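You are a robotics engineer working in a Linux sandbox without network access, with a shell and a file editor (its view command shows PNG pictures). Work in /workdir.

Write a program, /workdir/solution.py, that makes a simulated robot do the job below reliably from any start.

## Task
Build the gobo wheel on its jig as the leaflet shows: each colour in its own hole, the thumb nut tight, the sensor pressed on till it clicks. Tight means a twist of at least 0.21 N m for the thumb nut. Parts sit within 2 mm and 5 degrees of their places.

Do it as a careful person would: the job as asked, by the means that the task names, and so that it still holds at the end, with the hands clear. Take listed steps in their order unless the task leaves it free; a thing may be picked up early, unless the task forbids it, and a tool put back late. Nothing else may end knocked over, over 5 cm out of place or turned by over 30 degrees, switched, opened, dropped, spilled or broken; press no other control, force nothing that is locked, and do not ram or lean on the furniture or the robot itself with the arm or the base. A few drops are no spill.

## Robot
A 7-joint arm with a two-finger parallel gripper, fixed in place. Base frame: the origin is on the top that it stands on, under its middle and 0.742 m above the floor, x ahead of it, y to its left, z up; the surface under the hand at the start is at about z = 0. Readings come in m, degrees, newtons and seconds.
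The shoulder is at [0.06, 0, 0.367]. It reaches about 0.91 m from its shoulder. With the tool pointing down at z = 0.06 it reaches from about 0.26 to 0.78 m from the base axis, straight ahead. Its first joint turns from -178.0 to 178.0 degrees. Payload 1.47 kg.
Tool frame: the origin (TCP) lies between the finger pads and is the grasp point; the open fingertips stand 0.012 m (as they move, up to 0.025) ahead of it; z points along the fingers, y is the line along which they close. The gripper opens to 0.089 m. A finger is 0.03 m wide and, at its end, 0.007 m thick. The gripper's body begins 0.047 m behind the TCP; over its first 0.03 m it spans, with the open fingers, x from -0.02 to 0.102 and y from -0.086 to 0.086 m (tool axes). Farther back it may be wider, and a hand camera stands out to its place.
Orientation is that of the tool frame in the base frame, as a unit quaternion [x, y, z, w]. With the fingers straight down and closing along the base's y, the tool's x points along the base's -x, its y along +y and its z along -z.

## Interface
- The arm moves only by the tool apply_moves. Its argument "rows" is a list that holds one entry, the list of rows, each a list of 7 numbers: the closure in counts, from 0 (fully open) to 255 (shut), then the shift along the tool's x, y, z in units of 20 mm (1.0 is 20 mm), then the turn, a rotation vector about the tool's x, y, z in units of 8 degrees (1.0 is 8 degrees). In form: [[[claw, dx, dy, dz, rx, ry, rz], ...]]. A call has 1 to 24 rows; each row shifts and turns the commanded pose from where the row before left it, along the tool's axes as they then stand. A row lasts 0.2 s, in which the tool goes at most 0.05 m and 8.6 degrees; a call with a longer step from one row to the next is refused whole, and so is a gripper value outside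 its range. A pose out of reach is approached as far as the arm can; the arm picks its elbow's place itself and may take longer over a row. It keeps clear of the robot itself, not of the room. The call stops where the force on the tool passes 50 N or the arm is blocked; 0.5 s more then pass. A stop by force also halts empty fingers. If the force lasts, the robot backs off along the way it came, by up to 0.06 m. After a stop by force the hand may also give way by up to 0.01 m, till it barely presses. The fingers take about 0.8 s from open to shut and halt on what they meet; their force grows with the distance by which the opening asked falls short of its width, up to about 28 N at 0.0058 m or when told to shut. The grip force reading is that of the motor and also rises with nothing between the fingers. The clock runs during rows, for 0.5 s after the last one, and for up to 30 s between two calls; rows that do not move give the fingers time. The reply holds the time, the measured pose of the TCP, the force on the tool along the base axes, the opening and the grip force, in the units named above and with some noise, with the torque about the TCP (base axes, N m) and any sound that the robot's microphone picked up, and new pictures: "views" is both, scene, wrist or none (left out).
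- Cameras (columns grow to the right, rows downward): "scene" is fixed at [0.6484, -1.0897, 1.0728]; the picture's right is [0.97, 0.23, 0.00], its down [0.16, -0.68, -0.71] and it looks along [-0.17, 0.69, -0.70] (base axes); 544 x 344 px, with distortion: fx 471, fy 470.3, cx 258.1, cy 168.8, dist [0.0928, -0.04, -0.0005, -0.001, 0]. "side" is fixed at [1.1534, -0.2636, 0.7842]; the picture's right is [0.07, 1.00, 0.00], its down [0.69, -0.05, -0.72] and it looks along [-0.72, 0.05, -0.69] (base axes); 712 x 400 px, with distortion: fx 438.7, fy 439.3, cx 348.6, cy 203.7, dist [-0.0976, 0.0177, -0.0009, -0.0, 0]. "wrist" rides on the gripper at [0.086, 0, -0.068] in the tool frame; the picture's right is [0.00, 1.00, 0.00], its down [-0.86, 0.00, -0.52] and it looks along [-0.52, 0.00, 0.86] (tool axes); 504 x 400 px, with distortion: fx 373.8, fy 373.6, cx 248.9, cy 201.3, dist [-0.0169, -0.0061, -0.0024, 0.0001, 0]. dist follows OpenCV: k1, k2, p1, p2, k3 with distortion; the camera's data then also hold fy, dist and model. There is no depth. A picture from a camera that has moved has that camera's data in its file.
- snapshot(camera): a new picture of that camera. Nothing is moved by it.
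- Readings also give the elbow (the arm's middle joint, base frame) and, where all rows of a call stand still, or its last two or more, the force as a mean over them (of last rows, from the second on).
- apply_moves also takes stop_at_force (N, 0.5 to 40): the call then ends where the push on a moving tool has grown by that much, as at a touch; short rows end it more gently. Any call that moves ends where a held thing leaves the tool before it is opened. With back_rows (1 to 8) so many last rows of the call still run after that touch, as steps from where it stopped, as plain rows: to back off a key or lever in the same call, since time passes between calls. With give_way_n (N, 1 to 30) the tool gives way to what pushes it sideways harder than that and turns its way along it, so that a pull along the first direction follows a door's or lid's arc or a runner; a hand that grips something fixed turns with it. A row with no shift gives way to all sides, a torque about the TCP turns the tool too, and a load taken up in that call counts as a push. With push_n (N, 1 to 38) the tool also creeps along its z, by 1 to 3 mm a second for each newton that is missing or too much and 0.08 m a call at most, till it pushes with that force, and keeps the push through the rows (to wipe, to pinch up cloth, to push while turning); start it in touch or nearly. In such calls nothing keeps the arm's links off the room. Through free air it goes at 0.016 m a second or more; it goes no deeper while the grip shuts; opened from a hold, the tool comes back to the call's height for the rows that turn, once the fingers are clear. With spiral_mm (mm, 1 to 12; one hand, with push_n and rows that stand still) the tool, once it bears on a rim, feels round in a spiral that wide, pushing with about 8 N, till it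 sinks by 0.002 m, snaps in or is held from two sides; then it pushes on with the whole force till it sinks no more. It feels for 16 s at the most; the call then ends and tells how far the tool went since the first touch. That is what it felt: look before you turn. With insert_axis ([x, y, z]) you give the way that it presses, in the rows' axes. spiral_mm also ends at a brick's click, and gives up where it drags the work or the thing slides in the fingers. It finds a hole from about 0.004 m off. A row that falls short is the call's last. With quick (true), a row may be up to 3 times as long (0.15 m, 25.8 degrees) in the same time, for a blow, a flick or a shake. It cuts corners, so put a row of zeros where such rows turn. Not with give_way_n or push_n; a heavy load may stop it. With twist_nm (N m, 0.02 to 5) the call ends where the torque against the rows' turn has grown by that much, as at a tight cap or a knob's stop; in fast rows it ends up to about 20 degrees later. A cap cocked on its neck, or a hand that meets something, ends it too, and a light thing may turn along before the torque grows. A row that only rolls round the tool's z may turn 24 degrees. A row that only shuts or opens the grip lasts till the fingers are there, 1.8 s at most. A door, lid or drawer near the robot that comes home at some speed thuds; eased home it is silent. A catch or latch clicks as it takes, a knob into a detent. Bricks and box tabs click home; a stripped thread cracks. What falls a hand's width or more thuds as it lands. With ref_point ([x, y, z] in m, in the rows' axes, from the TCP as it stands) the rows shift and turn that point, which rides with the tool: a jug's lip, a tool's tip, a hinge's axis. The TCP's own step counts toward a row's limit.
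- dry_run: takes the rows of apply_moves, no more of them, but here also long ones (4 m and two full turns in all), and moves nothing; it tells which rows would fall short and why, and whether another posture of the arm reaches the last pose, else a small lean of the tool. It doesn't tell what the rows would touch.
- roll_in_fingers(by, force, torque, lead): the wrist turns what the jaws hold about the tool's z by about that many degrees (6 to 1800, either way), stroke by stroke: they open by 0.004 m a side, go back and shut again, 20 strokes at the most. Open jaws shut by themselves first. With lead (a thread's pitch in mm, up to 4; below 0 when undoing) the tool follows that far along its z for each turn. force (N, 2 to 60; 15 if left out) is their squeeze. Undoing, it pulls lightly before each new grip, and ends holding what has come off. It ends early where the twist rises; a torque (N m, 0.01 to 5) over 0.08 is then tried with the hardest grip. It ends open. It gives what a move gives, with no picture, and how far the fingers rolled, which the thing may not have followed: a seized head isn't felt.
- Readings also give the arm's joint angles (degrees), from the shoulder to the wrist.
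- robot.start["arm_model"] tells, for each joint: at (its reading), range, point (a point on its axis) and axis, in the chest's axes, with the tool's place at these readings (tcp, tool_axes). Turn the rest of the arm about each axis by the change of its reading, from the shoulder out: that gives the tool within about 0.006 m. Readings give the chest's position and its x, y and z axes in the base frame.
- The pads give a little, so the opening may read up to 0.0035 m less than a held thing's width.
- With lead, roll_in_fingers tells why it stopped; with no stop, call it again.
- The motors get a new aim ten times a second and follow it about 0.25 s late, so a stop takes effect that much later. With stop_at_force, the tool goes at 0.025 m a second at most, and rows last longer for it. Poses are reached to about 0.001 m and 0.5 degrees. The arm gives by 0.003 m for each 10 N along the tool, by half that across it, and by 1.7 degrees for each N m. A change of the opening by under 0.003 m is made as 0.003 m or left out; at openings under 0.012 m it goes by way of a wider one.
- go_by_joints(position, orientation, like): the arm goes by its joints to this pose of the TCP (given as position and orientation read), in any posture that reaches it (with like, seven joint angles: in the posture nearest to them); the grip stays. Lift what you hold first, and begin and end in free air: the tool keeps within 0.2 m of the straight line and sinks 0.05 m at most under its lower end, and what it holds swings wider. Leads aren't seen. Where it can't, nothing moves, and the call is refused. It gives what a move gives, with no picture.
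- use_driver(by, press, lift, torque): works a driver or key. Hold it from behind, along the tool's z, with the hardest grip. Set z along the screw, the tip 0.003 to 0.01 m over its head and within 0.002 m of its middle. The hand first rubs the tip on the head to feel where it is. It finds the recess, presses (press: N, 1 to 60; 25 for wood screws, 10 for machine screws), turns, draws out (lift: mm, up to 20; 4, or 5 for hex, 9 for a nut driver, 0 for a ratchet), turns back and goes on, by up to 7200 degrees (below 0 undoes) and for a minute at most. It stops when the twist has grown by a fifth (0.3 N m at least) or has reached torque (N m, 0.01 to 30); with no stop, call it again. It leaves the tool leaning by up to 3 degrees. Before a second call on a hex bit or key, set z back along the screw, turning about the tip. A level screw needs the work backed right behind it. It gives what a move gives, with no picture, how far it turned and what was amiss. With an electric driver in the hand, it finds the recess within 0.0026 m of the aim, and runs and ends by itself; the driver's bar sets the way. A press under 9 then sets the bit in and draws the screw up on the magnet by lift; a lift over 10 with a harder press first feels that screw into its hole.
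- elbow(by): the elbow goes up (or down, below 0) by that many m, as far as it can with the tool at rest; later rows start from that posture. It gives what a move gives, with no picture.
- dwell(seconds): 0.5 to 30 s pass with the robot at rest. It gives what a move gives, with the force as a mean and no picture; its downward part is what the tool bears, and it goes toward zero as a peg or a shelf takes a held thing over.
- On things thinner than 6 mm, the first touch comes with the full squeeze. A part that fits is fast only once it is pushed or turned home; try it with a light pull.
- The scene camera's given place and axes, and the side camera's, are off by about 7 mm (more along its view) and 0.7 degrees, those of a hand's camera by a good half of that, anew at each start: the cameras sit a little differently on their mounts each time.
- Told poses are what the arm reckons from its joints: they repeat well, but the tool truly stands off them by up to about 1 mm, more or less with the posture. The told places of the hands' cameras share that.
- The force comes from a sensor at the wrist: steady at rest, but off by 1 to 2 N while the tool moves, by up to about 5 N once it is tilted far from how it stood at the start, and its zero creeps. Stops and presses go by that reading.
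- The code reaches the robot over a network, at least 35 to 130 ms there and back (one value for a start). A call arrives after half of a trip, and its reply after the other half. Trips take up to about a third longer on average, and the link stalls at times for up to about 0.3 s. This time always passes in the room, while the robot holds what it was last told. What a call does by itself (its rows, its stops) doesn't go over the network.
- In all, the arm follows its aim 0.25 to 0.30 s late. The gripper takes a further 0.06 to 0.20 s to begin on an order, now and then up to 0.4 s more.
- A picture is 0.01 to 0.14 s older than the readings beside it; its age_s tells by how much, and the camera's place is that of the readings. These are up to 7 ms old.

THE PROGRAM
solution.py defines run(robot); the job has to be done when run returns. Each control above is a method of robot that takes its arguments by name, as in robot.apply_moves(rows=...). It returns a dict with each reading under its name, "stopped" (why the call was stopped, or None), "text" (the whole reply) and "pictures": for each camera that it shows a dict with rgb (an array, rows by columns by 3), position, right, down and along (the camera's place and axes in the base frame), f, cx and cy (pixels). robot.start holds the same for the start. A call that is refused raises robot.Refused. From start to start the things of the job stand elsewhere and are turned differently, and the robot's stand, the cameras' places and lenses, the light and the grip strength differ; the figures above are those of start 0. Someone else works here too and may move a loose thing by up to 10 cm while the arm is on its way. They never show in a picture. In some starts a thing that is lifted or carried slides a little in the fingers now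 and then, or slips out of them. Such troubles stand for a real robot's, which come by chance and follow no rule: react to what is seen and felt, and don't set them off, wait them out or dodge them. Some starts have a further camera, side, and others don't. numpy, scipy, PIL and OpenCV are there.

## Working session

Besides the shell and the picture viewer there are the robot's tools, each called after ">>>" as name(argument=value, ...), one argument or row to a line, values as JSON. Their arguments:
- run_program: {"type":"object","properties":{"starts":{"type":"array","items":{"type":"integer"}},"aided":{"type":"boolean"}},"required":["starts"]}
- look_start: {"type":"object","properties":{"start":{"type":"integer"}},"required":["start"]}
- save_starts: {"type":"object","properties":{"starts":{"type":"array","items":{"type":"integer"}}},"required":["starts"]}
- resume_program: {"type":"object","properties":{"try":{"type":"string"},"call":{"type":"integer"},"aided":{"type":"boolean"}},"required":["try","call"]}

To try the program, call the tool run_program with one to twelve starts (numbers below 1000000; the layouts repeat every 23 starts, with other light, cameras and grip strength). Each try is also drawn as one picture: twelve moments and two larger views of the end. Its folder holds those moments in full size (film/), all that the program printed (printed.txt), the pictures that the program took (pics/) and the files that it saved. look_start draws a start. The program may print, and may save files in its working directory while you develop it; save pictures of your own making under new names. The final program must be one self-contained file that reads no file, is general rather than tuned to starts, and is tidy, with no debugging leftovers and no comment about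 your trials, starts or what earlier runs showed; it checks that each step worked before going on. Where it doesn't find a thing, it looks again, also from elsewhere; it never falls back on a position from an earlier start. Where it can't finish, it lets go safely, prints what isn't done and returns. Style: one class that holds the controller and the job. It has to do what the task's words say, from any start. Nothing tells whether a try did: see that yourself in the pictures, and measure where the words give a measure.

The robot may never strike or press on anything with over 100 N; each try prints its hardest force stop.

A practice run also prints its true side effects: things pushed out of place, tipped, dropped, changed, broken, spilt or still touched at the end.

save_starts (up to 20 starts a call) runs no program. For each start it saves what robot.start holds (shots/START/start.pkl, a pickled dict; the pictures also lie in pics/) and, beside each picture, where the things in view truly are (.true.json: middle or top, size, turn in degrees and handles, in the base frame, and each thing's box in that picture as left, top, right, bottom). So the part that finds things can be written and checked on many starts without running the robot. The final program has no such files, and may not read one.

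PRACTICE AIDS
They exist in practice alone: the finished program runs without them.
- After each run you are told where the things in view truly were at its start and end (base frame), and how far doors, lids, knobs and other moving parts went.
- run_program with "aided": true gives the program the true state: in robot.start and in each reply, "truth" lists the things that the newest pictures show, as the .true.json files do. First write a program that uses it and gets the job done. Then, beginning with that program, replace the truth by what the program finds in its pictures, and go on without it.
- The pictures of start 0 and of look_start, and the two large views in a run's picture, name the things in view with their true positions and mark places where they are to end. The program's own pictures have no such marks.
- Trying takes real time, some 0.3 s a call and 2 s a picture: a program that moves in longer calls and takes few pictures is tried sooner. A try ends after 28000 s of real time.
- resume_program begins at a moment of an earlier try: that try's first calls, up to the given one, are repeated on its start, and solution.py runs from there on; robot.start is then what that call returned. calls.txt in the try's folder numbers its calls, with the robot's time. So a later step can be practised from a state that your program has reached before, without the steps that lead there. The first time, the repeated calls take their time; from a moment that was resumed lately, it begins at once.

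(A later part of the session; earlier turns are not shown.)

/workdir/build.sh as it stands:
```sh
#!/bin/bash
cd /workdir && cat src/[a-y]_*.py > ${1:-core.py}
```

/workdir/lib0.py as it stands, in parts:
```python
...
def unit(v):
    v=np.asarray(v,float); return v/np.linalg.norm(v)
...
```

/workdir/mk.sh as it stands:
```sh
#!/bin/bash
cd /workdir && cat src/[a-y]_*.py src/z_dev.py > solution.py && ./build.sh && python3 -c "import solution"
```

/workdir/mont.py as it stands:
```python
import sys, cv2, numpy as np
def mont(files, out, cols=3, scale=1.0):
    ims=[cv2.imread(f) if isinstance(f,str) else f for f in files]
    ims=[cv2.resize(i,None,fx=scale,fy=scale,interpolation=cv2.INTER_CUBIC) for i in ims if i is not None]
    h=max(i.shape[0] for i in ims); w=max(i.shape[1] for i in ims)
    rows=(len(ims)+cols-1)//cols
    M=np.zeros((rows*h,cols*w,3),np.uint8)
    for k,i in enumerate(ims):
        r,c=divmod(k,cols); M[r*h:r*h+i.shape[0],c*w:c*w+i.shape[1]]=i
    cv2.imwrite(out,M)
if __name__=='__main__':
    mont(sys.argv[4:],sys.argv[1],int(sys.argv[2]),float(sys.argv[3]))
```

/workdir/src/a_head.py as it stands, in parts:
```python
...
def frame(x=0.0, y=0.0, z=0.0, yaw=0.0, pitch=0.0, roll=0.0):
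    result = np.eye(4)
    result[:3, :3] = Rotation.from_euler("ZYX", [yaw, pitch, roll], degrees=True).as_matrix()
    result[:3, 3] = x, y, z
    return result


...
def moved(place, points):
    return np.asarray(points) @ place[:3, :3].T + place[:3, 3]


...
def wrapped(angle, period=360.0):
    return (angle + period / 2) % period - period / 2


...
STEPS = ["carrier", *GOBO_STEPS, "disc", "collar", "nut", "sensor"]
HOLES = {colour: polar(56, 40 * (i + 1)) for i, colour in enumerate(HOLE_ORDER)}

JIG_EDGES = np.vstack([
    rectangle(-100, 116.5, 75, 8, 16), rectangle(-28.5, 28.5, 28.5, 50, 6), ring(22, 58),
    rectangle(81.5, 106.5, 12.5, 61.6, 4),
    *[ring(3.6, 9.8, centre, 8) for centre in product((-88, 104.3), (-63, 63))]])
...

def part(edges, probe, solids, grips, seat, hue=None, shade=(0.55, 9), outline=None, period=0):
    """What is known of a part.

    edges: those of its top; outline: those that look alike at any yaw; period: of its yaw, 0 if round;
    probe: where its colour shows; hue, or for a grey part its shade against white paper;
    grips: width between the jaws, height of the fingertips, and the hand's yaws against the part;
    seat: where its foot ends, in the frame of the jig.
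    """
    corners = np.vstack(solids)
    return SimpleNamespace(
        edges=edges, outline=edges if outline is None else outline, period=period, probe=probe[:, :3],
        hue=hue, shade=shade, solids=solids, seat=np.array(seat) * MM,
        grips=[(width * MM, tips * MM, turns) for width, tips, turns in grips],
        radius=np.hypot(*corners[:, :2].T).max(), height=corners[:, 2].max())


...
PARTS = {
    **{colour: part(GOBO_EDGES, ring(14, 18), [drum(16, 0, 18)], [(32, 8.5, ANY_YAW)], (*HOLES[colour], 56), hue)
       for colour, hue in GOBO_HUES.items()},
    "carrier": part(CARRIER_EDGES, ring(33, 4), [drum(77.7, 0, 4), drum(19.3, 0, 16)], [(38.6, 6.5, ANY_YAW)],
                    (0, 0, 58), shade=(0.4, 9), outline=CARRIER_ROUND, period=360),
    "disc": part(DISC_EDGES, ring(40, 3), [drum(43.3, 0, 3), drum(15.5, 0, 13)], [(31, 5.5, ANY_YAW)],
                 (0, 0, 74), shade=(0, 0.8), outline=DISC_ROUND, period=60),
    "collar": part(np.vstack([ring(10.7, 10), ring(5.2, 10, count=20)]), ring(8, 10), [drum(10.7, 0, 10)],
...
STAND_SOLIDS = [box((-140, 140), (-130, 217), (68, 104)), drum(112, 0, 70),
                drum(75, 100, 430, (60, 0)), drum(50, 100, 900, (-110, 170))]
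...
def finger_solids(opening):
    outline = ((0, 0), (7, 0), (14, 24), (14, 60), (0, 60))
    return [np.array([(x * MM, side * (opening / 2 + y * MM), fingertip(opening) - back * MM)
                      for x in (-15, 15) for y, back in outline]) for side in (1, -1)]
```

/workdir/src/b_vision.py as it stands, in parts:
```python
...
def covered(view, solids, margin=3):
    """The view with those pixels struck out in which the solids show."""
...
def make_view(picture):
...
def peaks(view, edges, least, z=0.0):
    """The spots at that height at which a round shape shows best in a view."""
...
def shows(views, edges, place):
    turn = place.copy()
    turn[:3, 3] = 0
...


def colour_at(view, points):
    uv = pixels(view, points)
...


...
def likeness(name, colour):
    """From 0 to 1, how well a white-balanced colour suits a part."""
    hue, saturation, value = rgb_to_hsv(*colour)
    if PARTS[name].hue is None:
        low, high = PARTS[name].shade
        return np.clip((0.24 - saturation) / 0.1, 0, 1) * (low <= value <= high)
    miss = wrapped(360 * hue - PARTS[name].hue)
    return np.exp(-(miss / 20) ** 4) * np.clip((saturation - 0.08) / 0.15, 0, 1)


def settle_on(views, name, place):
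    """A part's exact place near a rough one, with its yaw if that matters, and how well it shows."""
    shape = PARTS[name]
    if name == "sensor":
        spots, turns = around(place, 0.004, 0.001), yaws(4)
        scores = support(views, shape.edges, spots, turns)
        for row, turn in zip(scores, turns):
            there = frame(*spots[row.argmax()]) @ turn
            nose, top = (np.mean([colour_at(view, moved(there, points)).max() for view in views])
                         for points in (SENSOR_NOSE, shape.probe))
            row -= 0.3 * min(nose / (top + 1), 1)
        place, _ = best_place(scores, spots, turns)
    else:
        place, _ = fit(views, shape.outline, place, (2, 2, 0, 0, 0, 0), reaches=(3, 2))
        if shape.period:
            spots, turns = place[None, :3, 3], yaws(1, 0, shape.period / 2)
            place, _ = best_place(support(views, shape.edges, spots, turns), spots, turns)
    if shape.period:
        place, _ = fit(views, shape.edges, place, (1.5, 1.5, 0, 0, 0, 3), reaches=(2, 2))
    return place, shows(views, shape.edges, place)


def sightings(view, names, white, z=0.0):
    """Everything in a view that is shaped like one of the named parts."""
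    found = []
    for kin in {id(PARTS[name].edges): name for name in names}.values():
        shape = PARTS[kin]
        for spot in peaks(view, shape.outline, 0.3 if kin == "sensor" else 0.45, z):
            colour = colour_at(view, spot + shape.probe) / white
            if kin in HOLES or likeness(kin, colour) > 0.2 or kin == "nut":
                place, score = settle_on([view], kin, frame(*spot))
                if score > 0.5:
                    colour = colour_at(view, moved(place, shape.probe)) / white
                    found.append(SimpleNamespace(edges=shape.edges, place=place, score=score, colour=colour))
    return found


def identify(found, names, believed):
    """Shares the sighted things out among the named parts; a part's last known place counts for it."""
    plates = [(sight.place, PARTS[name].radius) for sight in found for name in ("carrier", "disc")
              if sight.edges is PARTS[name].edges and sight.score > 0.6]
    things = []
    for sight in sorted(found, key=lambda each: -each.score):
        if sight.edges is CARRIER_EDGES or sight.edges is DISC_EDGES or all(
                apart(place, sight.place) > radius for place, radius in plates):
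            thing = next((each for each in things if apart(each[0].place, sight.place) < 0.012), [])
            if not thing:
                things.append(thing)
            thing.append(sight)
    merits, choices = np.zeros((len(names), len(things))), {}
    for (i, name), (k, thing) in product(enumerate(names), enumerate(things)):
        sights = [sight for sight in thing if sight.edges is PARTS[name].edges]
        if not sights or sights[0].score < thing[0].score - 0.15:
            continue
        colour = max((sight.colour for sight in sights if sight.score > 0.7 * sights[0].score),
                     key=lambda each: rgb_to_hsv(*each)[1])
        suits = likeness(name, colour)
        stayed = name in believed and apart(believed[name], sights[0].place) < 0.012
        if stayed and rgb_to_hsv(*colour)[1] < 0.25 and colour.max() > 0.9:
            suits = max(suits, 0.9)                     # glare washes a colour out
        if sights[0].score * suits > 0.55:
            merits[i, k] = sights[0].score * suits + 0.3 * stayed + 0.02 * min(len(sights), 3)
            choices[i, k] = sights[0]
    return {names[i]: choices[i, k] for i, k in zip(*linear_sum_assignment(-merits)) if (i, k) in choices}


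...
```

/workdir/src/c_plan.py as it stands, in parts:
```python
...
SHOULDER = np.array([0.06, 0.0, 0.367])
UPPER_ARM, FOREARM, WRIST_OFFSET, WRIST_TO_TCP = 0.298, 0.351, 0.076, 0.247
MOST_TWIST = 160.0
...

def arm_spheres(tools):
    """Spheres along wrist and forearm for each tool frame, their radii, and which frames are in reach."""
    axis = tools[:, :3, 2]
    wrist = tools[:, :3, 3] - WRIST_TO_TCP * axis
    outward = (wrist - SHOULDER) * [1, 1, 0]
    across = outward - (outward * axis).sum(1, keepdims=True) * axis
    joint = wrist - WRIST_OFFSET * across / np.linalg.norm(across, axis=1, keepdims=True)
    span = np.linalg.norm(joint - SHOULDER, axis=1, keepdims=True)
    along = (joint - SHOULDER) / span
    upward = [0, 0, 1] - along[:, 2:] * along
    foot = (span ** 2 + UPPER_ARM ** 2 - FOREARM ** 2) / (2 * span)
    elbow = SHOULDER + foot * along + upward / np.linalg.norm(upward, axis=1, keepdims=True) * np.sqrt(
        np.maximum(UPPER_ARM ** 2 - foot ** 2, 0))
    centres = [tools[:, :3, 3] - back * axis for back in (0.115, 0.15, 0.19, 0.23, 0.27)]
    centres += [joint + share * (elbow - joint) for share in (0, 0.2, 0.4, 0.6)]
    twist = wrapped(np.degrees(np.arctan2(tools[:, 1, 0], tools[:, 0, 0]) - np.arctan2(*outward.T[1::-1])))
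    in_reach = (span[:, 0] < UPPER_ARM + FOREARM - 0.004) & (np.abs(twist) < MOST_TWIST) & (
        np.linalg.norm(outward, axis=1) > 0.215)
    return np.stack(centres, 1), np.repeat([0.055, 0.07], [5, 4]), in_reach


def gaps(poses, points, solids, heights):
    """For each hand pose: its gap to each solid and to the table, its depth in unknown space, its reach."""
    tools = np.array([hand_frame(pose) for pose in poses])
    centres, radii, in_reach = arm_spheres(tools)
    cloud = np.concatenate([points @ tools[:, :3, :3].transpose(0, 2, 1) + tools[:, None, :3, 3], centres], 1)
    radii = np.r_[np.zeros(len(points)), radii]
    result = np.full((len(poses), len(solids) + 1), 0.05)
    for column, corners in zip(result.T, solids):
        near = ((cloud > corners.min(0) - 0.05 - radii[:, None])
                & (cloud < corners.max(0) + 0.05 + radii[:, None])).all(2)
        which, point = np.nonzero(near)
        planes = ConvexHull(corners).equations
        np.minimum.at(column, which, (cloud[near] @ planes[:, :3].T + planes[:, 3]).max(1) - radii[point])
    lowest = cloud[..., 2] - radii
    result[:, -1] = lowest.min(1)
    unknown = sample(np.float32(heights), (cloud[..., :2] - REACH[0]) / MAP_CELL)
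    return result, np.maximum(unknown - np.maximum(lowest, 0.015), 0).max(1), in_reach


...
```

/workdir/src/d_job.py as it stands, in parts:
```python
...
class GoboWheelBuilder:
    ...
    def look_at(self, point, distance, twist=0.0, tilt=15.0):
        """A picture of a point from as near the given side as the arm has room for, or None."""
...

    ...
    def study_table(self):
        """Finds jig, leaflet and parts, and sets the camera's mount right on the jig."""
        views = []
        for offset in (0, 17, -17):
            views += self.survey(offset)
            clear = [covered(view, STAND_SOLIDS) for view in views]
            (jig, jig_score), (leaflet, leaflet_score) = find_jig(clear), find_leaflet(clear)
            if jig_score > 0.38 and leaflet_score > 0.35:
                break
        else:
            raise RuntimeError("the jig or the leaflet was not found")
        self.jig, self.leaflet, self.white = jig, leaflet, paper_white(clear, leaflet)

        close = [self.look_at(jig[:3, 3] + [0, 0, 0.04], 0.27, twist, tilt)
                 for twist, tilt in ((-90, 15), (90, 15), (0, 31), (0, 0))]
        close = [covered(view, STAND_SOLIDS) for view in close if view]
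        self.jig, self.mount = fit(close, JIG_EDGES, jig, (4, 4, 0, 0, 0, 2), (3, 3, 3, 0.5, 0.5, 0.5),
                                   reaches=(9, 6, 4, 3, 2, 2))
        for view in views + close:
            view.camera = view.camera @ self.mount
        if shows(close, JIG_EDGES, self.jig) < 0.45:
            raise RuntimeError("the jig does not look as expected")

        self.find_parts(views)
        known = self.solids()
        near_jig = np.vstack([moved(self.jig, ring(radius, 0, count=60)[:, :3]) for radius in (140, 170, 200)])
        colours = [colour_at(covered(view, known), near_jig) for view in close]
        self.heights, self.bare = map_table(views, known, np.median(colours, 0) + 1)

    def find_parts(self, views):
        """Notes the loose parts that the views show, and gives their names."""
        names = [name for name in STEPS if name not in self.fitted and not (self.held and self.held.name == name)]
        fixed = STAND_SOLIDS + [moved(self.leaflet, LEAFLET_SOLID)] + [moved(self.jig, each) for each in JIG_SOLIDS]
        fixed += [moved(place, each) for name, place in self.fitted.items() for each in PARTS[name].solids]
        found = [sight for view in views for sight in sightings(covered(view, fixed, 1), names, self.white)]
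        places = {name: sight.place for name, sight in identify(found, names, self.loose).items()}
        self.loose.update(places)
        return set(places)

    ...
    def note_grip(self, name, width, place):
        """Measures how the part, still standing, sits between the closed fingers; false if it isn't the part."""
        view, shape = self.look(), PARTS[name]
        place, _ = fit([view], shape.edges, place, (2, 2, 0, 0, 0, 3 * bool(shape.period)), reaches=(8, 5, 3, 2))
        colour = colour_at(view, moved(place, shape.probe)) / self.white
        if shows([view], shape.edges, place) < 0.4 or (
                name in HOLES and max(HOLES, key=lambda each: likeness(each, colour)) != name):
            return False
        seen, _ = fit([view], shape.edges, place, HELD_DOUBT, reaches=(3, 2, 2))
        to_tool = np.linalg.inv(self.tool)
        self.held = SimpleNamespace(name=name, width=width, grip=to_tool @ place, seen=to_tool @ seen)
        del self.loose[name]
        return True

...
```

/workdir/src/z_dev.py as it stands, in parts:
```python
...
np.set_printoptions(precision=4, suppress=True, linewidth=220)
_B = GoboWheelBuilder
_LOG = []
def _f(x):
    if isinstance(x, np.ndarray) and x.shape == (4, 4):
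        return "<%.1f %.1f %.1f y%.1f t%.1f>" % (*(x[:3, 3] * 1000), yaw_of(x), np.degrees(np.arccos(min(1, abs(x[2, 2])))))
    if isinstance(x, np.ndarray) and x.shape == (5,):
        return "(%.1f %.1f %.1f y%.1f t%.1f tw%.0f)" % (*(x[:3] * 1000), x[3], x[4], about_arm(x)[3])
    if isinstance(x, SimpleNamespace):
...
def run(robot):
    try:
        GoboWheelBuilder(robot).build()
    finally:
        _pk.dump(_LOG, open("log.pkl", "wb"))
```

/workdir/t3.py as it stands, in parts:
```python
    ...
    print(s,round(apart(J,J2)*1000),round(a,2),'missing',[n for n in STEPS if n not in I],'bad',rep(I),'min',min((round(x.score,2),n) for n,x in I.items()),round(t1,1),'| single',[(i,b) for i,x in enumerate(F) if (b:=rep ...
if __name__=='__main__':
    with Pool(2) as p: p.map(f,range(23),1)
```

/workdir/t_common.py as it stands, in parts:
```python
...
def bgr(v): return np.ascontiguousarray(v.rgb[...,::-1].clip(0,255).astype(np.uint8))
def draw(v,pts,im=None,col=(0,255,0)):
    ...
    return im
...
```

```bash
cd /workdir && sed -n 14,75p runs/011_start0/printed.txt | cut -c1-260; cat > show.py <<'E'
import sys,pickle
from t_common import *
def views(run):
    out=[]
    for d in pickle.load(open(f'runs/{run}/log.pkl','rb')):
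        v=make_view(d['pic']); v.camera=v.camera@d['mount']; v=covered(v,[moved(d['tool'],s) for s in finger_solids(d['opening'])],1); out.append((d,v))
    return out
def overlay(d,v):
    im=bgr(v)
    if d['jig'] is not None and 'carrier' not in d['fitted']: draw(v,moved(d['jig'],JIG_EDGES[:,:3]),im,(255,0,255))
    for n,p in d['loose'].items(): draw(v,moved(p,PARTS[n].edges[::2,:3]),im,(0,255,0))
    for n,p in d['fitted'].items(): draw(v,moved(p,PARTS[n].edges[::2,:3]),im,(255,255,0))
    if d['held']: draw(v,moved(d['tool']@d['held']['grip'],PARTS[d['held']['name']].edges[::2,:3]),im,(0,0,255))
    cv2.putText(im,'%.0f'%d['t'],(3,18),0,.6,(0,0,255),2); return im
if __name__=='__main__':
    t0,t1=float(sys.argv[2]),float(sys.argv[3]); V=[x for x in views(sys.argv[1]) if t0<=x[0]['t']<=t1][:12]
    mont([overlay(*x) for x in V],'v/a.png',min(4,len(V)),float(sys.argv[4]) if len(sys.argv)>4 else .9)
E
python3 show.py 011_start0 70 180
```

```text
  76.0 travel (396.4 -116.3 218.7 y74.1 t15.0 tw93) (396.4 -116.3 218.7 y74.1 t15.0 tw93) -> True q[44, -29, -71, 147, -18, 46, -85] cpu0.0
  80.3 travel (428.2 -105.0 217.7 y-15.9 t0.0 tw0) (428.2 -105.0 217.7 y-15.9 t0.0 tw0) -> True q[24, -9, -40, 144, -8, 43, 6] cpu0.0
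  82.2 travel (428.2 -105.0 217.7 y-15.9 t0.0 tw0) (428.2 -105.0 217.7 y-15.9 t0.0 tw0) -> True q[24, -9, -40, 144, -8, 43, 6] cpu0.0
  83.1 find_parts [11] -> {'red', 'orange', 'nut', 'carrier', 'blue', 'collar', 'green', 'disc', 'sensor', 'pink', 'yellow', 'white', 'purple'}  cpu15.5
  83.1 study_table -> None jig <404.9 -96.3 0.0 y-50.1 t0.0> mount [-1.3309 -0.5748  0.3214] [ 0.2896 -0.0736 -0.0176] white [231.3051 228.741  213.4956]
carrier<267.7 28.4 0.0 y-31.3 t0.0> orange<455.9 20.2 0.0 y0.0 t0.0> green<706.6 -456.4 0.0 y0.0 t0.0> white<421.2 -246.5 0.0 y0.0 t0.0> red<485.8 -336.8 0.0 y0.0 t0.0> pink<581.2 -54.4 0.0 y0.0 t0.0> blue<603.5 -248.9 0.0 y0.0 t0.0> yellow<527.9 -386.8 0.0 y0
 102.3 travel (313.8 35.4 146.0 y8.7 t-22.0 tw1) (269.4 28.6 34.7 y8.7 t-22.0 tw1) -> True q[36, -2, -28, 152, -2, 52, 1] cpu0.0
 103.2 find_parts [view] -> {'carrier'}  cpu1.5
 108.0 travel (282.8 31.6 68.1 y8.7 t-22.0 tw1) (269.5 29.6 34.7 y8.7 t-22.0 tw1) -> True q[40, 12, -29, 158, 12, 34, -9] cpu0.0
 108.9 find_parts [view] -> {'carrier'}  cpu1.7
 113.6 feel (269.2 29.4 34.7 y8.3 t-22.0 tw0) -> False (269.5 29.9 35.1 y8.5 t-22.1 tw0) F[0.9, 0.1, -0.1] o54.8 cpu0.0
 116.3 note_grip carrier 0.0386 <267.6 29.1 0.0 y-31.7 t0.0> -> True {name=carrier width=0.0386 grip=<11.4 -0.1 33.3 y41.9 t22.1> seen=<11.6 0.2 32.6 y41.9 t22.1>} o39.6 cpu0.1
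 117.8 take_up carrier -> {pose=(269.5 29.6 34.7 y8.7 t-22.0 tw1) width=0.0386 opening=0.0546 direct=False cost=14.4001}  cpu5.0
 122.6 travel (261.1 -241.6 65.2 y-50.2 t-22.1 tw0) (261.1 -241.6 35.2 y-50.2 t-22.1 tw0) -> True q[-2, 30, -44, 139, 31, 46, -23] cpu0.4
 125.2 feel (261.1 -241.6 23.2 y-50.2 t-22.1 tw0) 4 -> True (261.1 -241.9 35.1 y-50.2 t-21.9 tw0) F[0.7, -0.1, -0.1] o39.6 foot-58.1 cpu0.0
 127.5 let_go -> <260.0 -240.5 -0.1 y-89.9 t0.2>  cpu0.0
 127.5 set_aside -> True  cpu0.5
 129.5 travel (260.0 -240.5 150.9 y-49.9 t0.0 tw0) (260.0 -240.5 30.9 y-49.9 t0.0 tw0) -> True q[5, -15, -60, 160, -27, 31, 19] cpu0.0
 130.4 find_parts [view] -> set()  cpu1.9
 137.4 travel (261.0 -246.4 326.9 y-80.2 t15.0 tw-29) (261.0 -246.4 326.9 y-80.2 t15.0 tw-29) -> True q[-17, -45, -25, 154, -32, 60, 57] cpu0.1
 138.2 find_parts [view] -> {'white', 'carrier', 'red', 'purple'}  cpu1.8
 138.2 search carrier -> None  cpu2.0
 138.2 take_up carrier -> None  cpu4.4
 142.3 travel (260.7 -241.3 150.9 y-50.0 t0.0 tw0) (260.7 -241.3 30.9 y-50.0 t0.0 tw0) -> True q[5, -15, -60, 159, -25, 31, 18] cpu0.0
 143.2 find_parts [view] -> {'carrier'}  cpu1.9
 148.4 travel (260.2 -240.9 66.9 y-49.9 t0.0 tw0) (260.2 -240.9 30.9 y-49.9 t0.0 tw0) -> True q[-2, 18, -37, 156, 49, 14, -36] cpu0.0
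 149.2 find_parts [view] -> set()  cpu1.9
 156.8 travel (261.3 -246.9 326.9 y-80.3 t15.0 tw-29) (261.3 -246.9 326.9 y-80.3 t15.0 tw-29) -> True q[-15, -46, -27, 154, -34, 61, 59] cpu0.3
 157.6 find_parts [view] -> {'white', 'carrier', 'red', 'purple'}  cpu1.6
 157.6 search carrier -> None  cpu2.0
 157.6 take_up carrier -> None  cpu7.0
 161.6 travel (260.5 -241.3 150.9 y-49.9 t0.0 tw0) (260.5 -241.3 30.9 y-49.9 t0.0 tw0) -> True q[8, -16, -63, 159, -29, 31, 20] cpu0.0
 162.4 find_parts [view] -> {'carrier'}  cpu2.1
 168.2 travel (260.3 -241.1 66.9 y-49.9 t0.0 tw0) (260.3 -241.1 30.9 y-49.9 t0.0 tw0) -> True q[-2, 18, -37, 156, 50, 14, -37] cpu0.0
 169.1 find_parts [view] -> set()  cpu1.8
 176.4 travel (261.3 -247.0 326.9 y-80.3 t15.0 tw-29) (261.3 -247.0 326.9 y-80.3 t15.0 tw-29) -> True q[-15, -45, -27, 154, -33, 61, 59] cpu0.3
 177.2 find_parts [view] -> {'white', 'carrier', 'red', 'purple'}  cpu1.5
 177.2 search carrier -> None  cpu1.9
 177.2 take_up carrier -> None  cpu6.9
 180.9 travel (260.4 -241.3 150.9 y-49.9 t0.0 tw0) (260.4 -241.3 30.9 y-49.9 t0.0 tw0) -> True q[8, -17, -64, 159, -29, 32, 21] cpu0.0
 181.8 find_parts [view] -> {'carrier'}  cpu2.1
 187.2 travel (260.4 -241.0 66.9 y-50.0 t0.0 tw0) (260.4 -241.0 30.9 y-50.0 t0.0 tw0) -> True q[-2, 18, -37, 156, 49, 14, -36] cpu0.0
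 188.1 find_parts [view] -> set()  cpu1.8
 195.5 travel (261.4 -246.9 326.9 y-80.3 t15.0 tw-29) (261.4 -246.9 326.9 y-80.3 t15.0 tw-29) -> True q[-15, -46, -27, 154, -34, 62, 59] cpu0.3
 196.3 find_parts [view] -> {'white', 'carrier', 'red', 'purple'}  cpu1.4
 196.3 search carrier -> None  cpu1.9
 196.3 take_up carrier -> None  cpu6.8
 199.8 travel (260.5 -241.1 150.9 y-49.9 t0.0 tw0) (260.5 -241.1 30.9 y-49.9 t0.0 tw0) -> True q[8, -16, -63, 159, -28, 31, 20] cpu0.0
 200.7 find_parts [view] -> {'carrier'}  cpu1.9
 205.9 travel (260.3 -240.9 66.9 y-49.9 t0.0 tw0) (260.3 -240.9 30.9 y-49.9 t0.0 tw0) -> True q[1, 19, -40, 156, 51, 15, -38] cpu0.0
 206.8 find_parts [view] -> set()  cpu1.4
 213.7 travel (261.3 -246.8 326.9 y-80.3 t15.0 tw-29) (261.3 -246.8 326.9 y-80.3 t15.0 tw-29) -> True q[82, 58, -136, 153, 37, 64, 1] cpu0.2
 214.5 find_parts [view] -> {'white', 'carrier', 'red', 'purple'}  cpu1.8
 214.5 search carrier -> None  cpu2.1
 214.5 take_up carrier -> None  cpu6.3
 218.5 travel (260.9 -241.0 150.9 y-50.0 t0.0 tw0) (260.9 -241.0 30.9 y-50.0 t0.0 tw0) -> True q[69, 18, -113, 159, 32, 32, -23] cpu0.0
 219.4 find_parts [view] -> {'carrier'}  cpu2.2
 224.8 travel (260.6 -241.0 66.9 y-49.9 t0.0 tw0) (260.6 -241.0 30.9 y-49.9 t0.0 tw0) -> True q[-2, 18, -37, 156, 49, 14, -36] cpu0.0
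 225.6 find_parts [view] -> set()  cpu2.1
 233.6 travel (261.7 -246.9 326.9 y-80.2 t15.0 tw-29) (261.7 -246.9 326.9 y-80.2 t15.0 tw-29) -> True q[-14, -46, -27, 154, -34, 62, 59] cpu0.4
 234.4 find_parts [view] -> {'white', 'carrier', 'red', 'purple'}  cpu1.9
 234.4 search carrier -> None  cpu2.4
```

View /workdir/v/a.png

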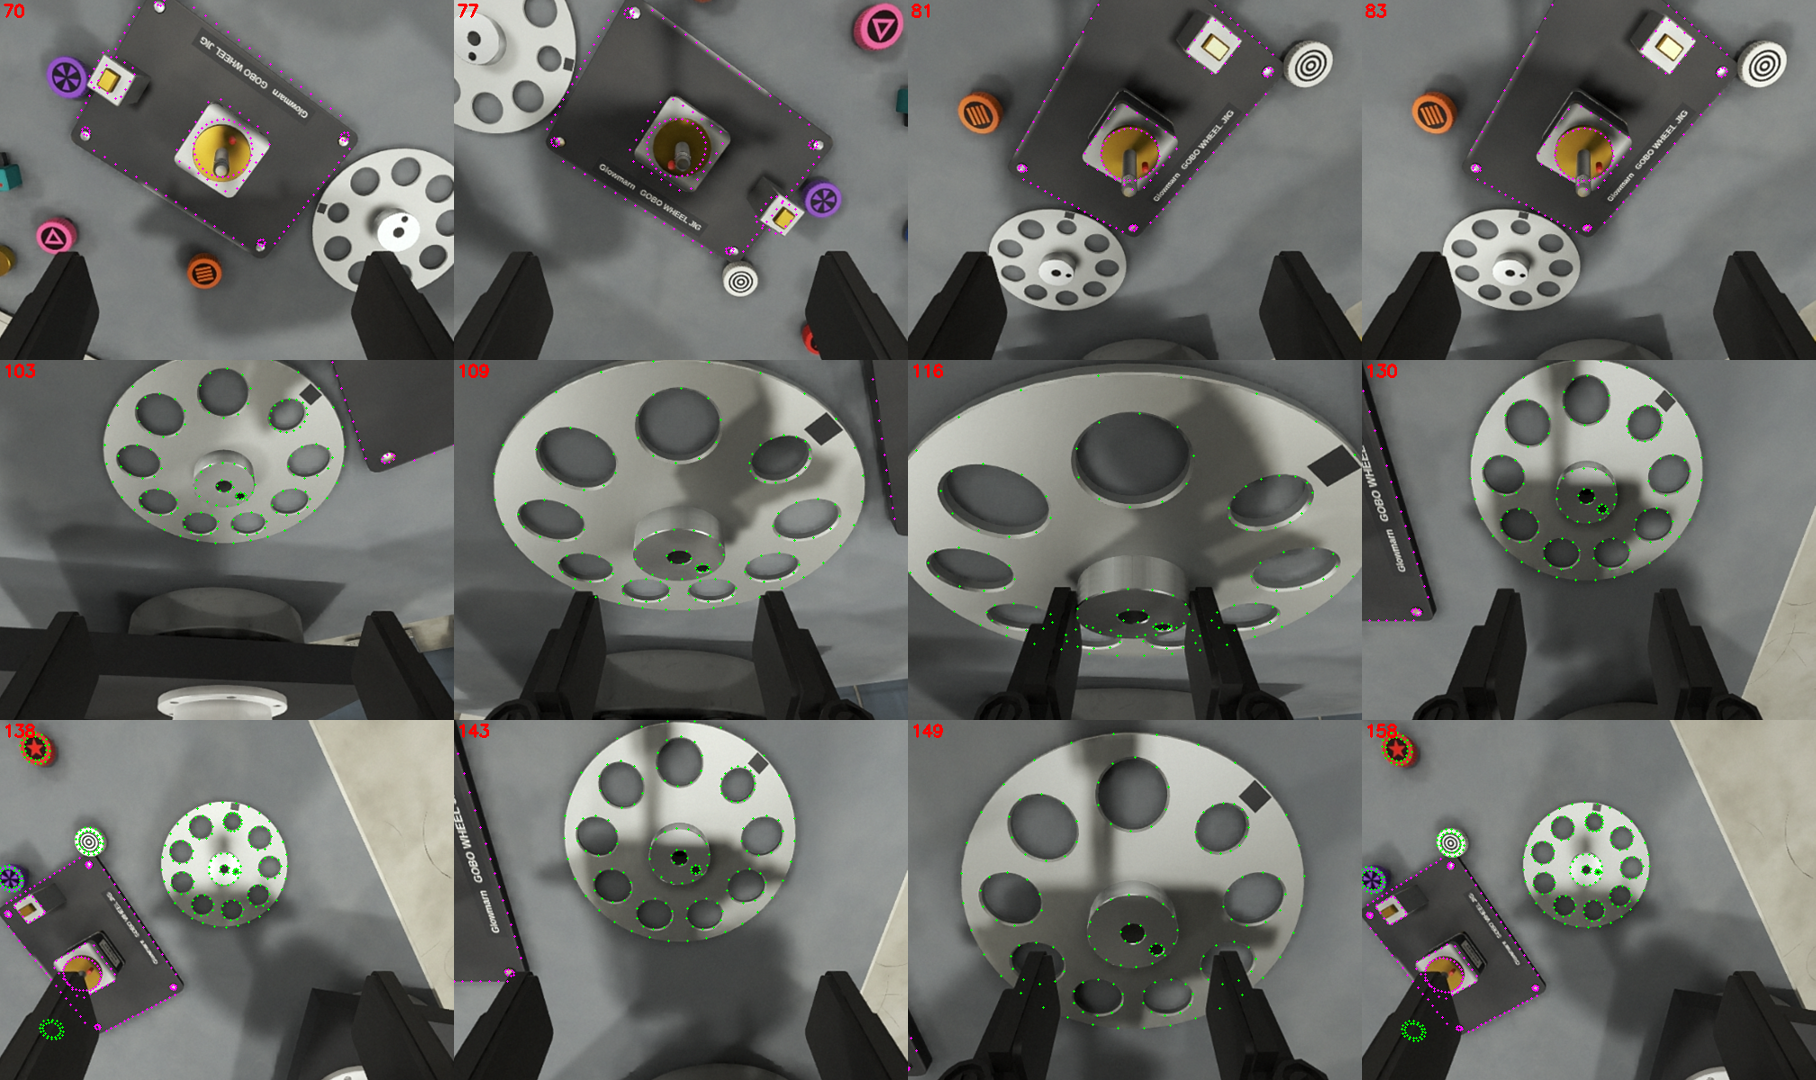

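```bash
cd /workdir && sed -n 76,140p runs/011_start0/printed.txt | grep -v find_parts | cut -c1-230; python3 show.py 011_start0 245 345
```

```text
 234.4 take_up carrier -> None  cpu7.7
 238.6 travel (260.3 -241.3 150.9 y-50.0 t0.0 tw0) (260.3 -241.3 30.9 y-50.0 t0.0 tw0) -> True q[10, -17, -65, 159, -30, 32, 21] cpu0.0
 244.7 travel (260.3 -240.9 66.9 y-49.9 t0.0 tw0) (260.3 -240.9 30.9 y-49.9 t0.0 tw0) -> True q[81, -18, -142, 156, -50, 14, 36] cpu0.0
 250.4 feel (260.0 -240.7 30.9 y-50.1 t0.0 tw0) -> False (260.1 -240.9 30.9 y-50.3 t0.1 tw-0) F[-0.1, 0.4, 0.1] o54.8 cpu0.0
 253.0 note_grip carrier 0.0386 <260.0 -240.7 0.0 y-90.1 t0.0> -> True {name=carrier width=0.0386 grip=<-0.1 0.3 30.9 y39.6 t0.1> seen=<-0.2 0.3 30.9 y39.3 t0.3>} o39.6 cpu0.1
 254.5 take_up carrier -> {pose=(260.3 -240.9 30.9 y-49.9 t0.0 tw0) width=0.0386 opening=0.0546 direct=True cost=0.6666}  cpu4.9
 258.3 travel (405.0 -96.1 146.9 y-10.5 t0.1 tw5) (405.0 -96.1 88.9 y-10.5 t0.1 tw5) -> True q[44, 0, -59, 152, 0, 28, -5] cpu0.7
 259.1 check_grip view -> True {name=carrier width=0.0386 grip=<-0.4 0.3 31.2 y38.3 t0.2> seen=<-0.5 0.3 31.2 y38.0 t0.1>} o39.6 cpu0.3
 264.1 feel (405.3 -96.1 86.2 y-11.8 t0.1 tw4) 4 -> True (405.2 -96.2 89.0 y-11.9 t0.3 tw4) F[0.0, 0.0, -0.4] o39.6 foot-0.2 cpu0.0
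 264.1 lower_onto_seat carrier -> True  cpu1.0
 266.4 let_go -> <404.8 -96.5 57.8 y-50.2 t0.1>  cpu0.0
   FIT carrier <-0.0 -0.4 0.0 y0.7 t0.0> free <0.0 -0.3 0.3 y0.7 t0.2> shows 0.85 0.85
 267.2 sits_right carrier <404.8 -96.5 57.8 y-50.2 t0.1> -> True  cpu0.1
 269.9 travel (455.9 20.2 153.4 y30.0 t0.0 tw27) (455.9 20.2 33.4 y30.0 t0.0 tw27) -> True q[59, 9, -55, 144, 14, 32, -38] cpu0.1
 275.2 travel (455.4 20.5 69.4 y30.0 t0.0 tw27) (455.4 20.5 33.4 y30.0 t0.0 tw27) -> True q[42, 26, -34, 141, 40, 22, -56] cpu0.0
 280.7 feel (455.8 20.1 33.4 y30.0 t0.0 tw27) -> False (455.8 20.7 32.3 y30.1 t-0.2 tw27) F[-0.2, 0.3, -0.1] o48.8 cpu0.0
 282.8 note_grip orange 0.0320 <455.8 20.1 0.0 y0.0 t0.0> -> True {name=orange width=0.0320 grip=<-0.5 0.3 32.5 y30.1 t0.2> seen=<-0.3 0.3 32.3 y30.1 t0.3>} o32.3 cpu0.1
 284.4 take_up orange -> {pose=(455.4 20.5 33.4 y30.0 t0.0 tw27) width=0.0320 opening=0.0480 direct=True cost=0.1312}  cpu3.5
 288.1 travel (385.5 -44.4 105.5 y-50.0 t-0.2 tw-42) (385.5 -44.4 88.5 y-50.0 t-0.2 tw-42) -> True q[62, 12, -63, 157, 32, 21, 19] cpu0.1
 289.0 check_grip view -> True {name=orange width=0.0320 grip=<0.4 0.4 32.6 y30.1 t0.3> seen=<0.6 0.4 32.3 y30.1 t0.4>} o32.3 cpu0.1
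 289.0 follow_carrier view -> None <0.2 -0.1 58.0 y0.6 t0.0> cpu0.0
 292.0 feel (385.4 -43.7 85.6 y-50.0 t-0.2 tw-42) 4 -> True (386.4 -43.9 87.4 y-50.2 t0.1 tw-42) F[-0.6, 0.5, 1.4] o32.3 foot-1.2 cpu0.0
 292.0 lower_onto_seat orange -> True  cpu0.3
 294.3 let_go -> <386.4 -44.4 54.8 y-80.3 t0.3>  cpu0.0
   FIT orange <0.6 0.3 0.0 y-30.2 t0.0> free <1.4 0.3 0.9 y-30.2 t0.6> shows 0.88 0.89
 295.1 sits_right orange <386.4 -44.4 54.8 y-80.3 t0.3> -> True  cpu0.1
 300.9 travel (670.8 -426.3 148.5 y320.0 t22.0 tw-5) (705.2 -455.2 37.2 y320.0 t22.0 tw-5) -> True q[-12, 60, -35, 72, 43, 37, -16] cpu0.6
 306.0 travel (694.7 -446.8 70.6 y320.0 t22.0 tw-5) (705.0 -455.4 37.2 y320.0 t22.0 tw-5) -> True q[-18, 75, -32, 55, 42, 36, -12] cpu0.0
 311.8 feel (704.8 -455.2 37.2 y320.0 t22.0 tw-5) -> False (705.5 -455.4 38.0 y-39.9 t22.1 tw-5) F[-1.1, 0.8, 0.7] o48.0 cpu0.0
 313.9 note_grip green 0.0320 <706.2 -456.4 0.0 y0.0 t0.0> -> True {name=green width=0.0320 grip=<-12.7 0.1 35.0 y-42.1 t22.0> seen=<-12.9 0.1 35.0 y-42.1 t22.5>} o32.3 cpu0.1
 315.4 take_up green -> {pose=(705.0 -455.4 37.2 y320.0 t22.0 tw-5) width=0.0320 opening=0.0480 direct=False cost=14.4029}  cpu3.2
 317.0 travel (599.0 -339.1 67.2 y-32.2 t22.0 tw-0) (599.0 -339.1 37.2 y-32.2 t22.0 tw-0) -> True q[-9, 50, -22, 102, 56, 14, -40] cpu0.0
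 319.7 feel (599.0 -339.1 25.2 y-32.2 t22.0 tw-0) 4 -> True (600.0 -339.1 37.2 y-32.1 t22.2 tw0) F[-0.8, 0.9, 0.6] o32.3 foot-56.0 cpu0.0
 322.5 let_go -> <601.2 -339.9 0.0 y7.9 t0.4>  cpu0.0
 322.5 set_aside -> True  cpu0.2
 324.1 travel (601.2 -339.9 153.4 y327.9 t0.0 tw0) (601.2 -339.9 33.4 y327.9 t0.0 tw0) -> True q[-6, 51, -36, 81, 32, 59, -17] cpu0.0
 329.3 travel (601.2 -340.0 69.4 y330.0 t0.0 tw2) (601.2 -340.0 33.4 y330.0 t0.0 tw2) -> True q[-9, 59, -33, 79, 36, 52, -21] cpu0.0
 335.0 feel (601.1 -339.9 33.4 y330.0 t0.0 tw2) -> False (601.2 -339.8 33.9 y-30.0 t0.5 tw2) F[0.3, 0.2, -0.1] o48.4 cpu0.0
 337.7 note_grip green 0.0320 <601.1 -339.9 0.0 y0.0 t0.0> -> True {name=green width=0.0320 grip=<-0.0 0.1 33.6 y-30.1 t0.2> seen=<0.4 -0.1 33.1 y-30.1 t0.5>} o32.3 cpu0.1
 339.2 take_up green -> {pose=(601.2 -340.0 33.4 y330.0 t0.0 tw2) width=0.0320 opening=0.0480 direct=True cost=0.0006}  cpu3.8
 342.8 travel (423.7 -43.7 106.6 y-10.2 t-0.1 tw-3) (423.7 -43.7 89.6 y-10.2 t-0.1 tw-3) -> True q[38, 13, -41, 150, 23, 22, -14] cpu0.2
 343.6 check_grip view -> True {name=green width=0.0320 grip=<0.1 0.3 33.7 y-30.1 t0.6> seen=<0.5 0.1 33.3 y-30.1 t0.2>} o32.3 cpu0.1
 343.6 follow_carrier view -> None <0.5 -0.1 58.0 y0.1 t0.0> cpu0.0
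 346.6 feel (424.1 -44.2 86.7 y-10.2 t0.1 tw-3) 4 -> True (424.2 -44.5 88.5 y-10.2 t-0.0 tw-3) F[-0.2, 0.7, 1.2] o32.3 foot-1.2 cpu0.0
 346.6 lower_onto_seat green -> True  cpu0.4
 349.5 let_go -> <424.2 -44.7 54.8 y19.9 t0.5>  cpu0.0
   FIT green <0.8 -0.1 0.0 y70.0 t0.0> free <1.0 0.0 0.2 y70.0 t0.3> shows 0.89 0.88
 350.3 sits_right green <424.2 -44.7 54.8 y19.9 t0.5> -> True  cpu0.1
 353.8 travel (421.3 -246.0 153.4 y270.0 t0.0 tw-56) (421.3 -246.0 33.4 y270.0 t0.0 tw-56) -> True q[24, 22, -57, 134, 31, 38, 33] cpu0.1
 359.0 travel (421.5 -245.4 69.4 y270.0 t0.0 tw-56) (421.5 -245.4 33.4 y270.0 t0.0 tw-56) -> True q[11, 34, -40, 132, 47, 29, 22] cpu0.0
 364.0 feel (421.7 -244.9 33.4 y270.0 t0.0 tw-56) -> False (421.7 -245.1 33.5 y-90.2 t0.2 tw-56) F[0.0, -0.3, 0.1] o48.4 cpu0.0
 366.1 note_grip white 0.0320 <421.7 -244.9 0.0 y0.0 t0.0> -> False None o32.3 cpu0.1
 368.4 take_up white -> None  cpu3.2
 370.0 travel (421.7 -244.9 153.4 y270.0 t0.0 tw-56) (421.7 -244.9 33.4 y270.0 t0.0 tw-56) -> True q[25, 22, -58, 134, 30, 38, 34] cpu0.0
```

View /workdir/v/a.png

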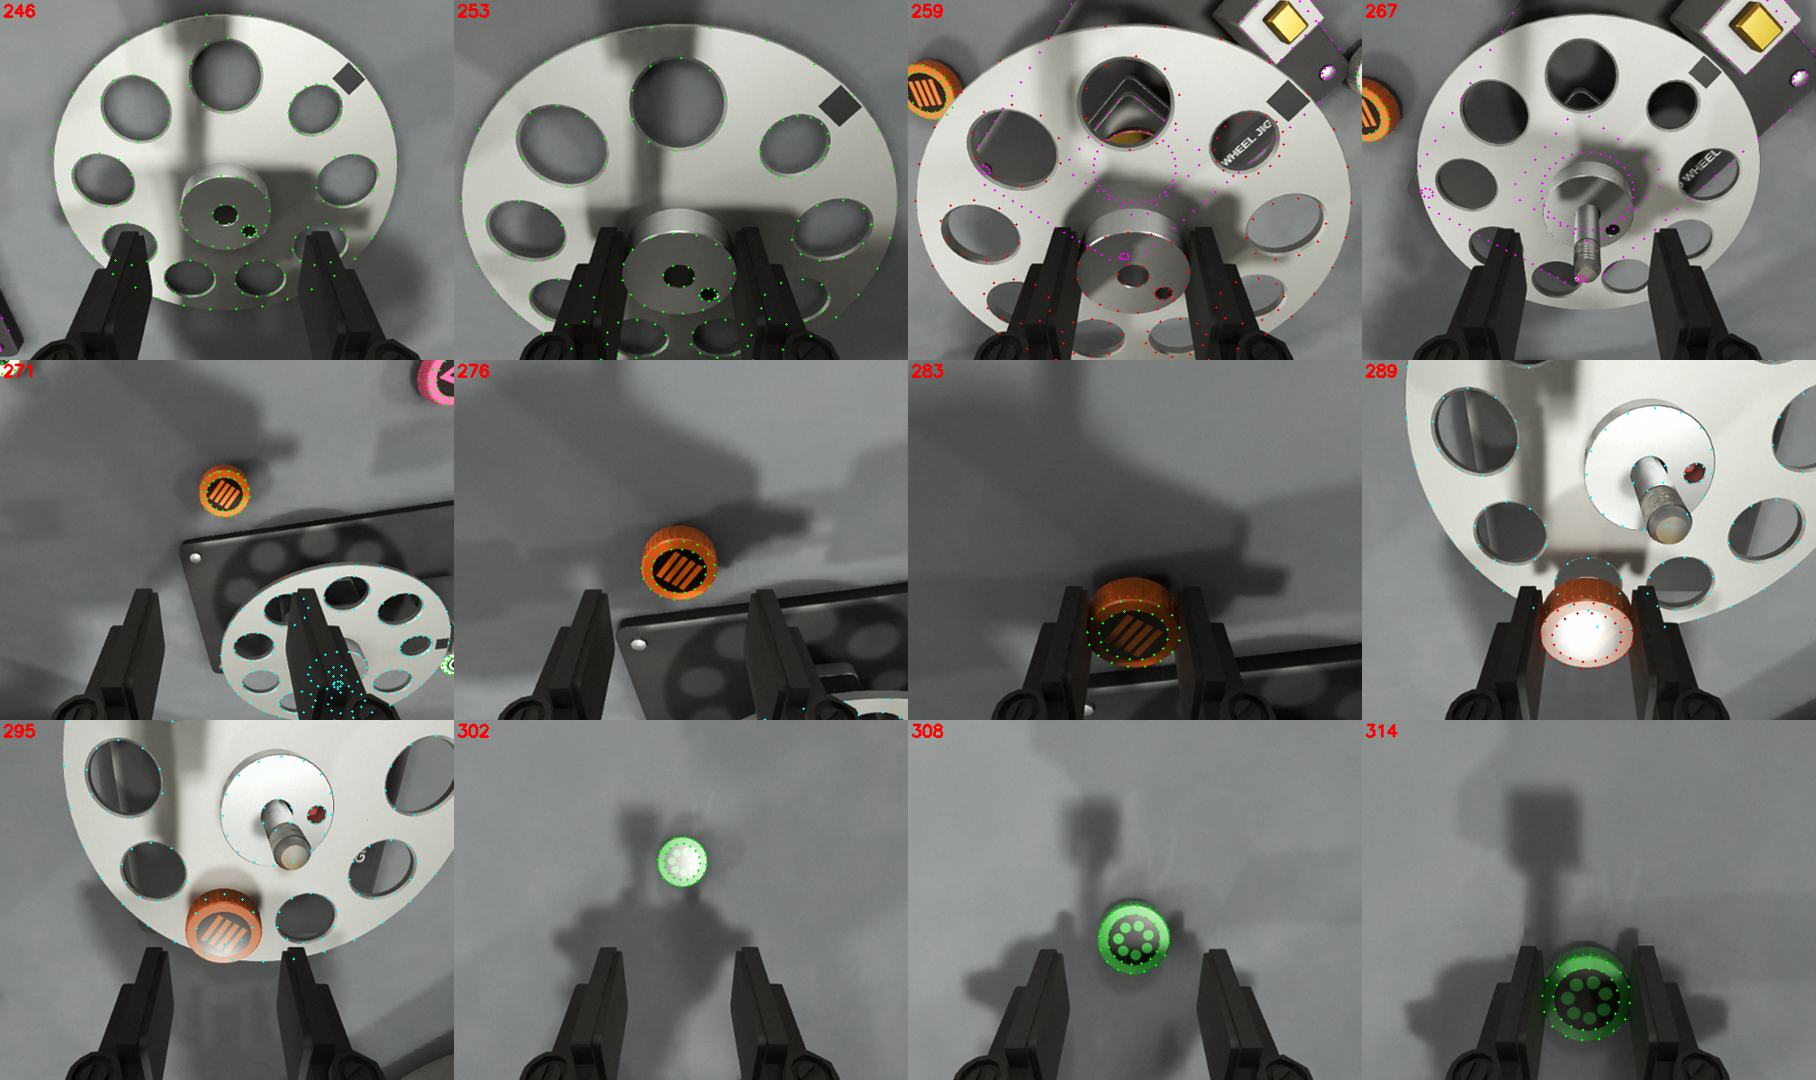

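```bash
cd /workdir && python3 - <<'E'
def sub(f,a,b,c=1):
    s=open(f).read(); assert a in s,(f,a); open(f,'w').write(s.replace(a,b,c))
H,V,P,J,D=['src/'+x for x in ('a_head.py','b_vision.py','c_plan.py','d_job.py','z_dev.py')]
sub(H,"hue=None, shade=(0.55, 9), outline=None","hue=None, outline=None")
sub(H,"probe: where its colour shows; hue, or for a grey part its shade against white paper;","probe: where its colour shows; hue: None for a white, grey or black part;")
sub(H,"hue=hue, shade=shade,","hue=hue,")
sub(H,"shade=(0.4, 9), ",""); sub(H,"shade=(0, 0.8), ","")
sub(V,'''        low, high = PARTS[name].shade
        return np.clip((0.24 - saturation) / 0.1, 0, 1) * (low <= value <= high)
''','''        return np.clip((0.26 - saturation) / 0.1, 0, 1) * (value > 0.55 or name in PLATES)
''')
sub(H,"HOLES = {","PLATES = [\"carrier\", \"disc\"]\nHOLES = {")
s=open(V).read(); i=s.index('def sightings('); j=s.index('def identify(')
s=s[:i]+'''def sightings(view, names, white, believed, z=0.0):
    """Everything in a view that is shaped like one of the named parts."""
    found = []
    for kin in {id(PARTS[name].edges): name for name in names}.values():
        shape = PARTS[kin]
        spots = peaks(view, shape.outline, 0.3 if kin == "sensor" else 0.45, z)
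        if kin == "sensor":
            spots = [spot for spot in spots if likeness(kin, colour_at(view, spot + shape.probe) / white) > 0.2]
        if kin in believed and shape.period:
            spots = [*spots, believed[kin][:3, 3]]
        for spot in spots:
            place, score = settle_on([view], kin, frame(*spot))
            if score > 0.5:
                colour = colour_at(view, moved(place, shape.probe)) / white
                found.append(SimpleNamespace(edges=shape.edges, place=place, score=score, colour=colour))
    return found


'''+s[j:]
open(V,'w').write(s)
sub(V,'for name in ("carrier", "disc")','for name in PLATES')
sub(V,'''        if stayed and rgb_to_hsv(*colour)[1] < 0.25 and colour.max() > 0.9:
            suits = max(suits, 0.9)                     # glare washes a colour out
        if sights[0].score * suits > 0.55:
''','''        if stayed and not rules_out(name, colour):
            suits = 1.0
        if sights[0].score * suits > 0.5:
''')
sub(V,'''def settle_on(''','''def rules_out(name, colour):
    """Whether a colour clearly belongs to another part; glare and deep shade leave that open."""
    return rgb_to_hsv(*colour)[1] > 0.35 and likeness(name, colour) < 0.3


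def settle_on(''')
sub(J,'''        if shows([view], shape.edges, place) < 0.4 or (
                name in HOLES and max(HOLES, key=lambda each: likeness(each, colour)) != name):
''','''        if shows([view], shape.edges, place) < 0.3 or (name in HOLES and rules_out(name, colour)):
''')
sub(J,"found = [sight for view in views for sight in sightings(covered(view, fixed, 1), names, self.white)]","found = [sight for view in views\n                 for sight in sightings(covered(view, fixed, 1), names, self.white, self.loose)]")
sub(J,"for twist, tilt in ((-90, 15), (90, 15), (0, 31), (0, 0))]","for twist, tilt in ((-90, 15), (0, 15), (90, 15))]")
sub(J,"        close = [covered(view, STAND_SOLIDS) for view in close if view]","        close.append(self.look_at(jig[:3, 3] + [0, 0, 0.05], 0.19, 0, 0))\n        close = [covered(view, STAND_SOLIDS) for view in close if view]")
s=open(P).read(); i=s.index('def arm_spheres('); j=s.index('def gaps(')
s=s[:i]+'''def unit(vectors):
    return vectors / np.linalg.norm(vectors, axis=-1, keepdims=True)


def arm_spheres(tools):
    """Spheres along wrist and forearm for each tool frame, their radii, and which frames are in reach.

    The arm picks its elbow's place itself, so the forearm is taken swung out to either side.
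    """
    axis = tools[:, :3, 2]
    wrist = tools[:, :3, 3] - WRIST_TO_TCP * axis
    outward = (wrist - SHOULDER) * [1, 1, 0]
    joint = wrist - WRIST_OFFSET * unit(outward - (outward * axis).sum(1, keepdims=True) * axis)
    span = np.linalg.norm(joint - SHOULDER, axis=1, keepdims=True)
    along = (joint - SHOULDER) / span
    upward = unit([0, 0, 1] - along[:, 2:] * along)
    foot = (span ** 2 + UPPER_ARM ** 2 - FOREARM ** 2) / (2 * span)
    bend = np.sqrt(np.maximum(UPPER_ARM ** 2 - foot ** 2, 0))
    centres = [tools[:, :3, 3] - back * axis for back in (0.115, 0.15, 0.19, 0.23, 0.27)]
    for side in (-0.7, 0, 0.7):
        elbow = SHOULDER + foot * along + bend * unit(upward + side * np.cross(along, upward))
        swung = joint + 0.04 * side * np.cross(along, upward)
        centres += [swung + share * (elbow - swung) for share in (0, 0.2, 0.4, 0.6)]
    twist = wrapped(np.degrees(np.arctan2(tools[:, 1, 0], tools[:, 0, 0]) - np.arctan2(*outward.T[1::-1])))
    in_reach = (span[:, 0] < UPPER_ARM + FOREARM - 0.004) & (np.abs(twist) < MOST_TWIST) & (
        np.linalg.norm(outward, axis=1) > 0.215)
    return np.stack(centres, 1), np.repeat([0.055, 0.065], [5, 12]), in_reach


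'''+s[j:]
open(P,'w').write(s)
sub(D,"_B = GoboWheelBuilder\n","""_B = GoboWheelBuilder
import builtins as _bi
_TR = []
def print(*a):
    _TR.append(" ".join(map(str, a)))
    if str(a[0]).startswith(("Stopped", "The gobo", "LOST")): _bi.print(*a)
""")
sub(D,'''        _pk.dump(_LOG, open("log.pkl", "wb"))''','''        _pk.dump(_LOG, open("log.pkl", "wb")); open("trace.txt", "w").write("\\n".join(_TR) + "\\n")''')
E
./mk.sh
```

```text
(no output)
```

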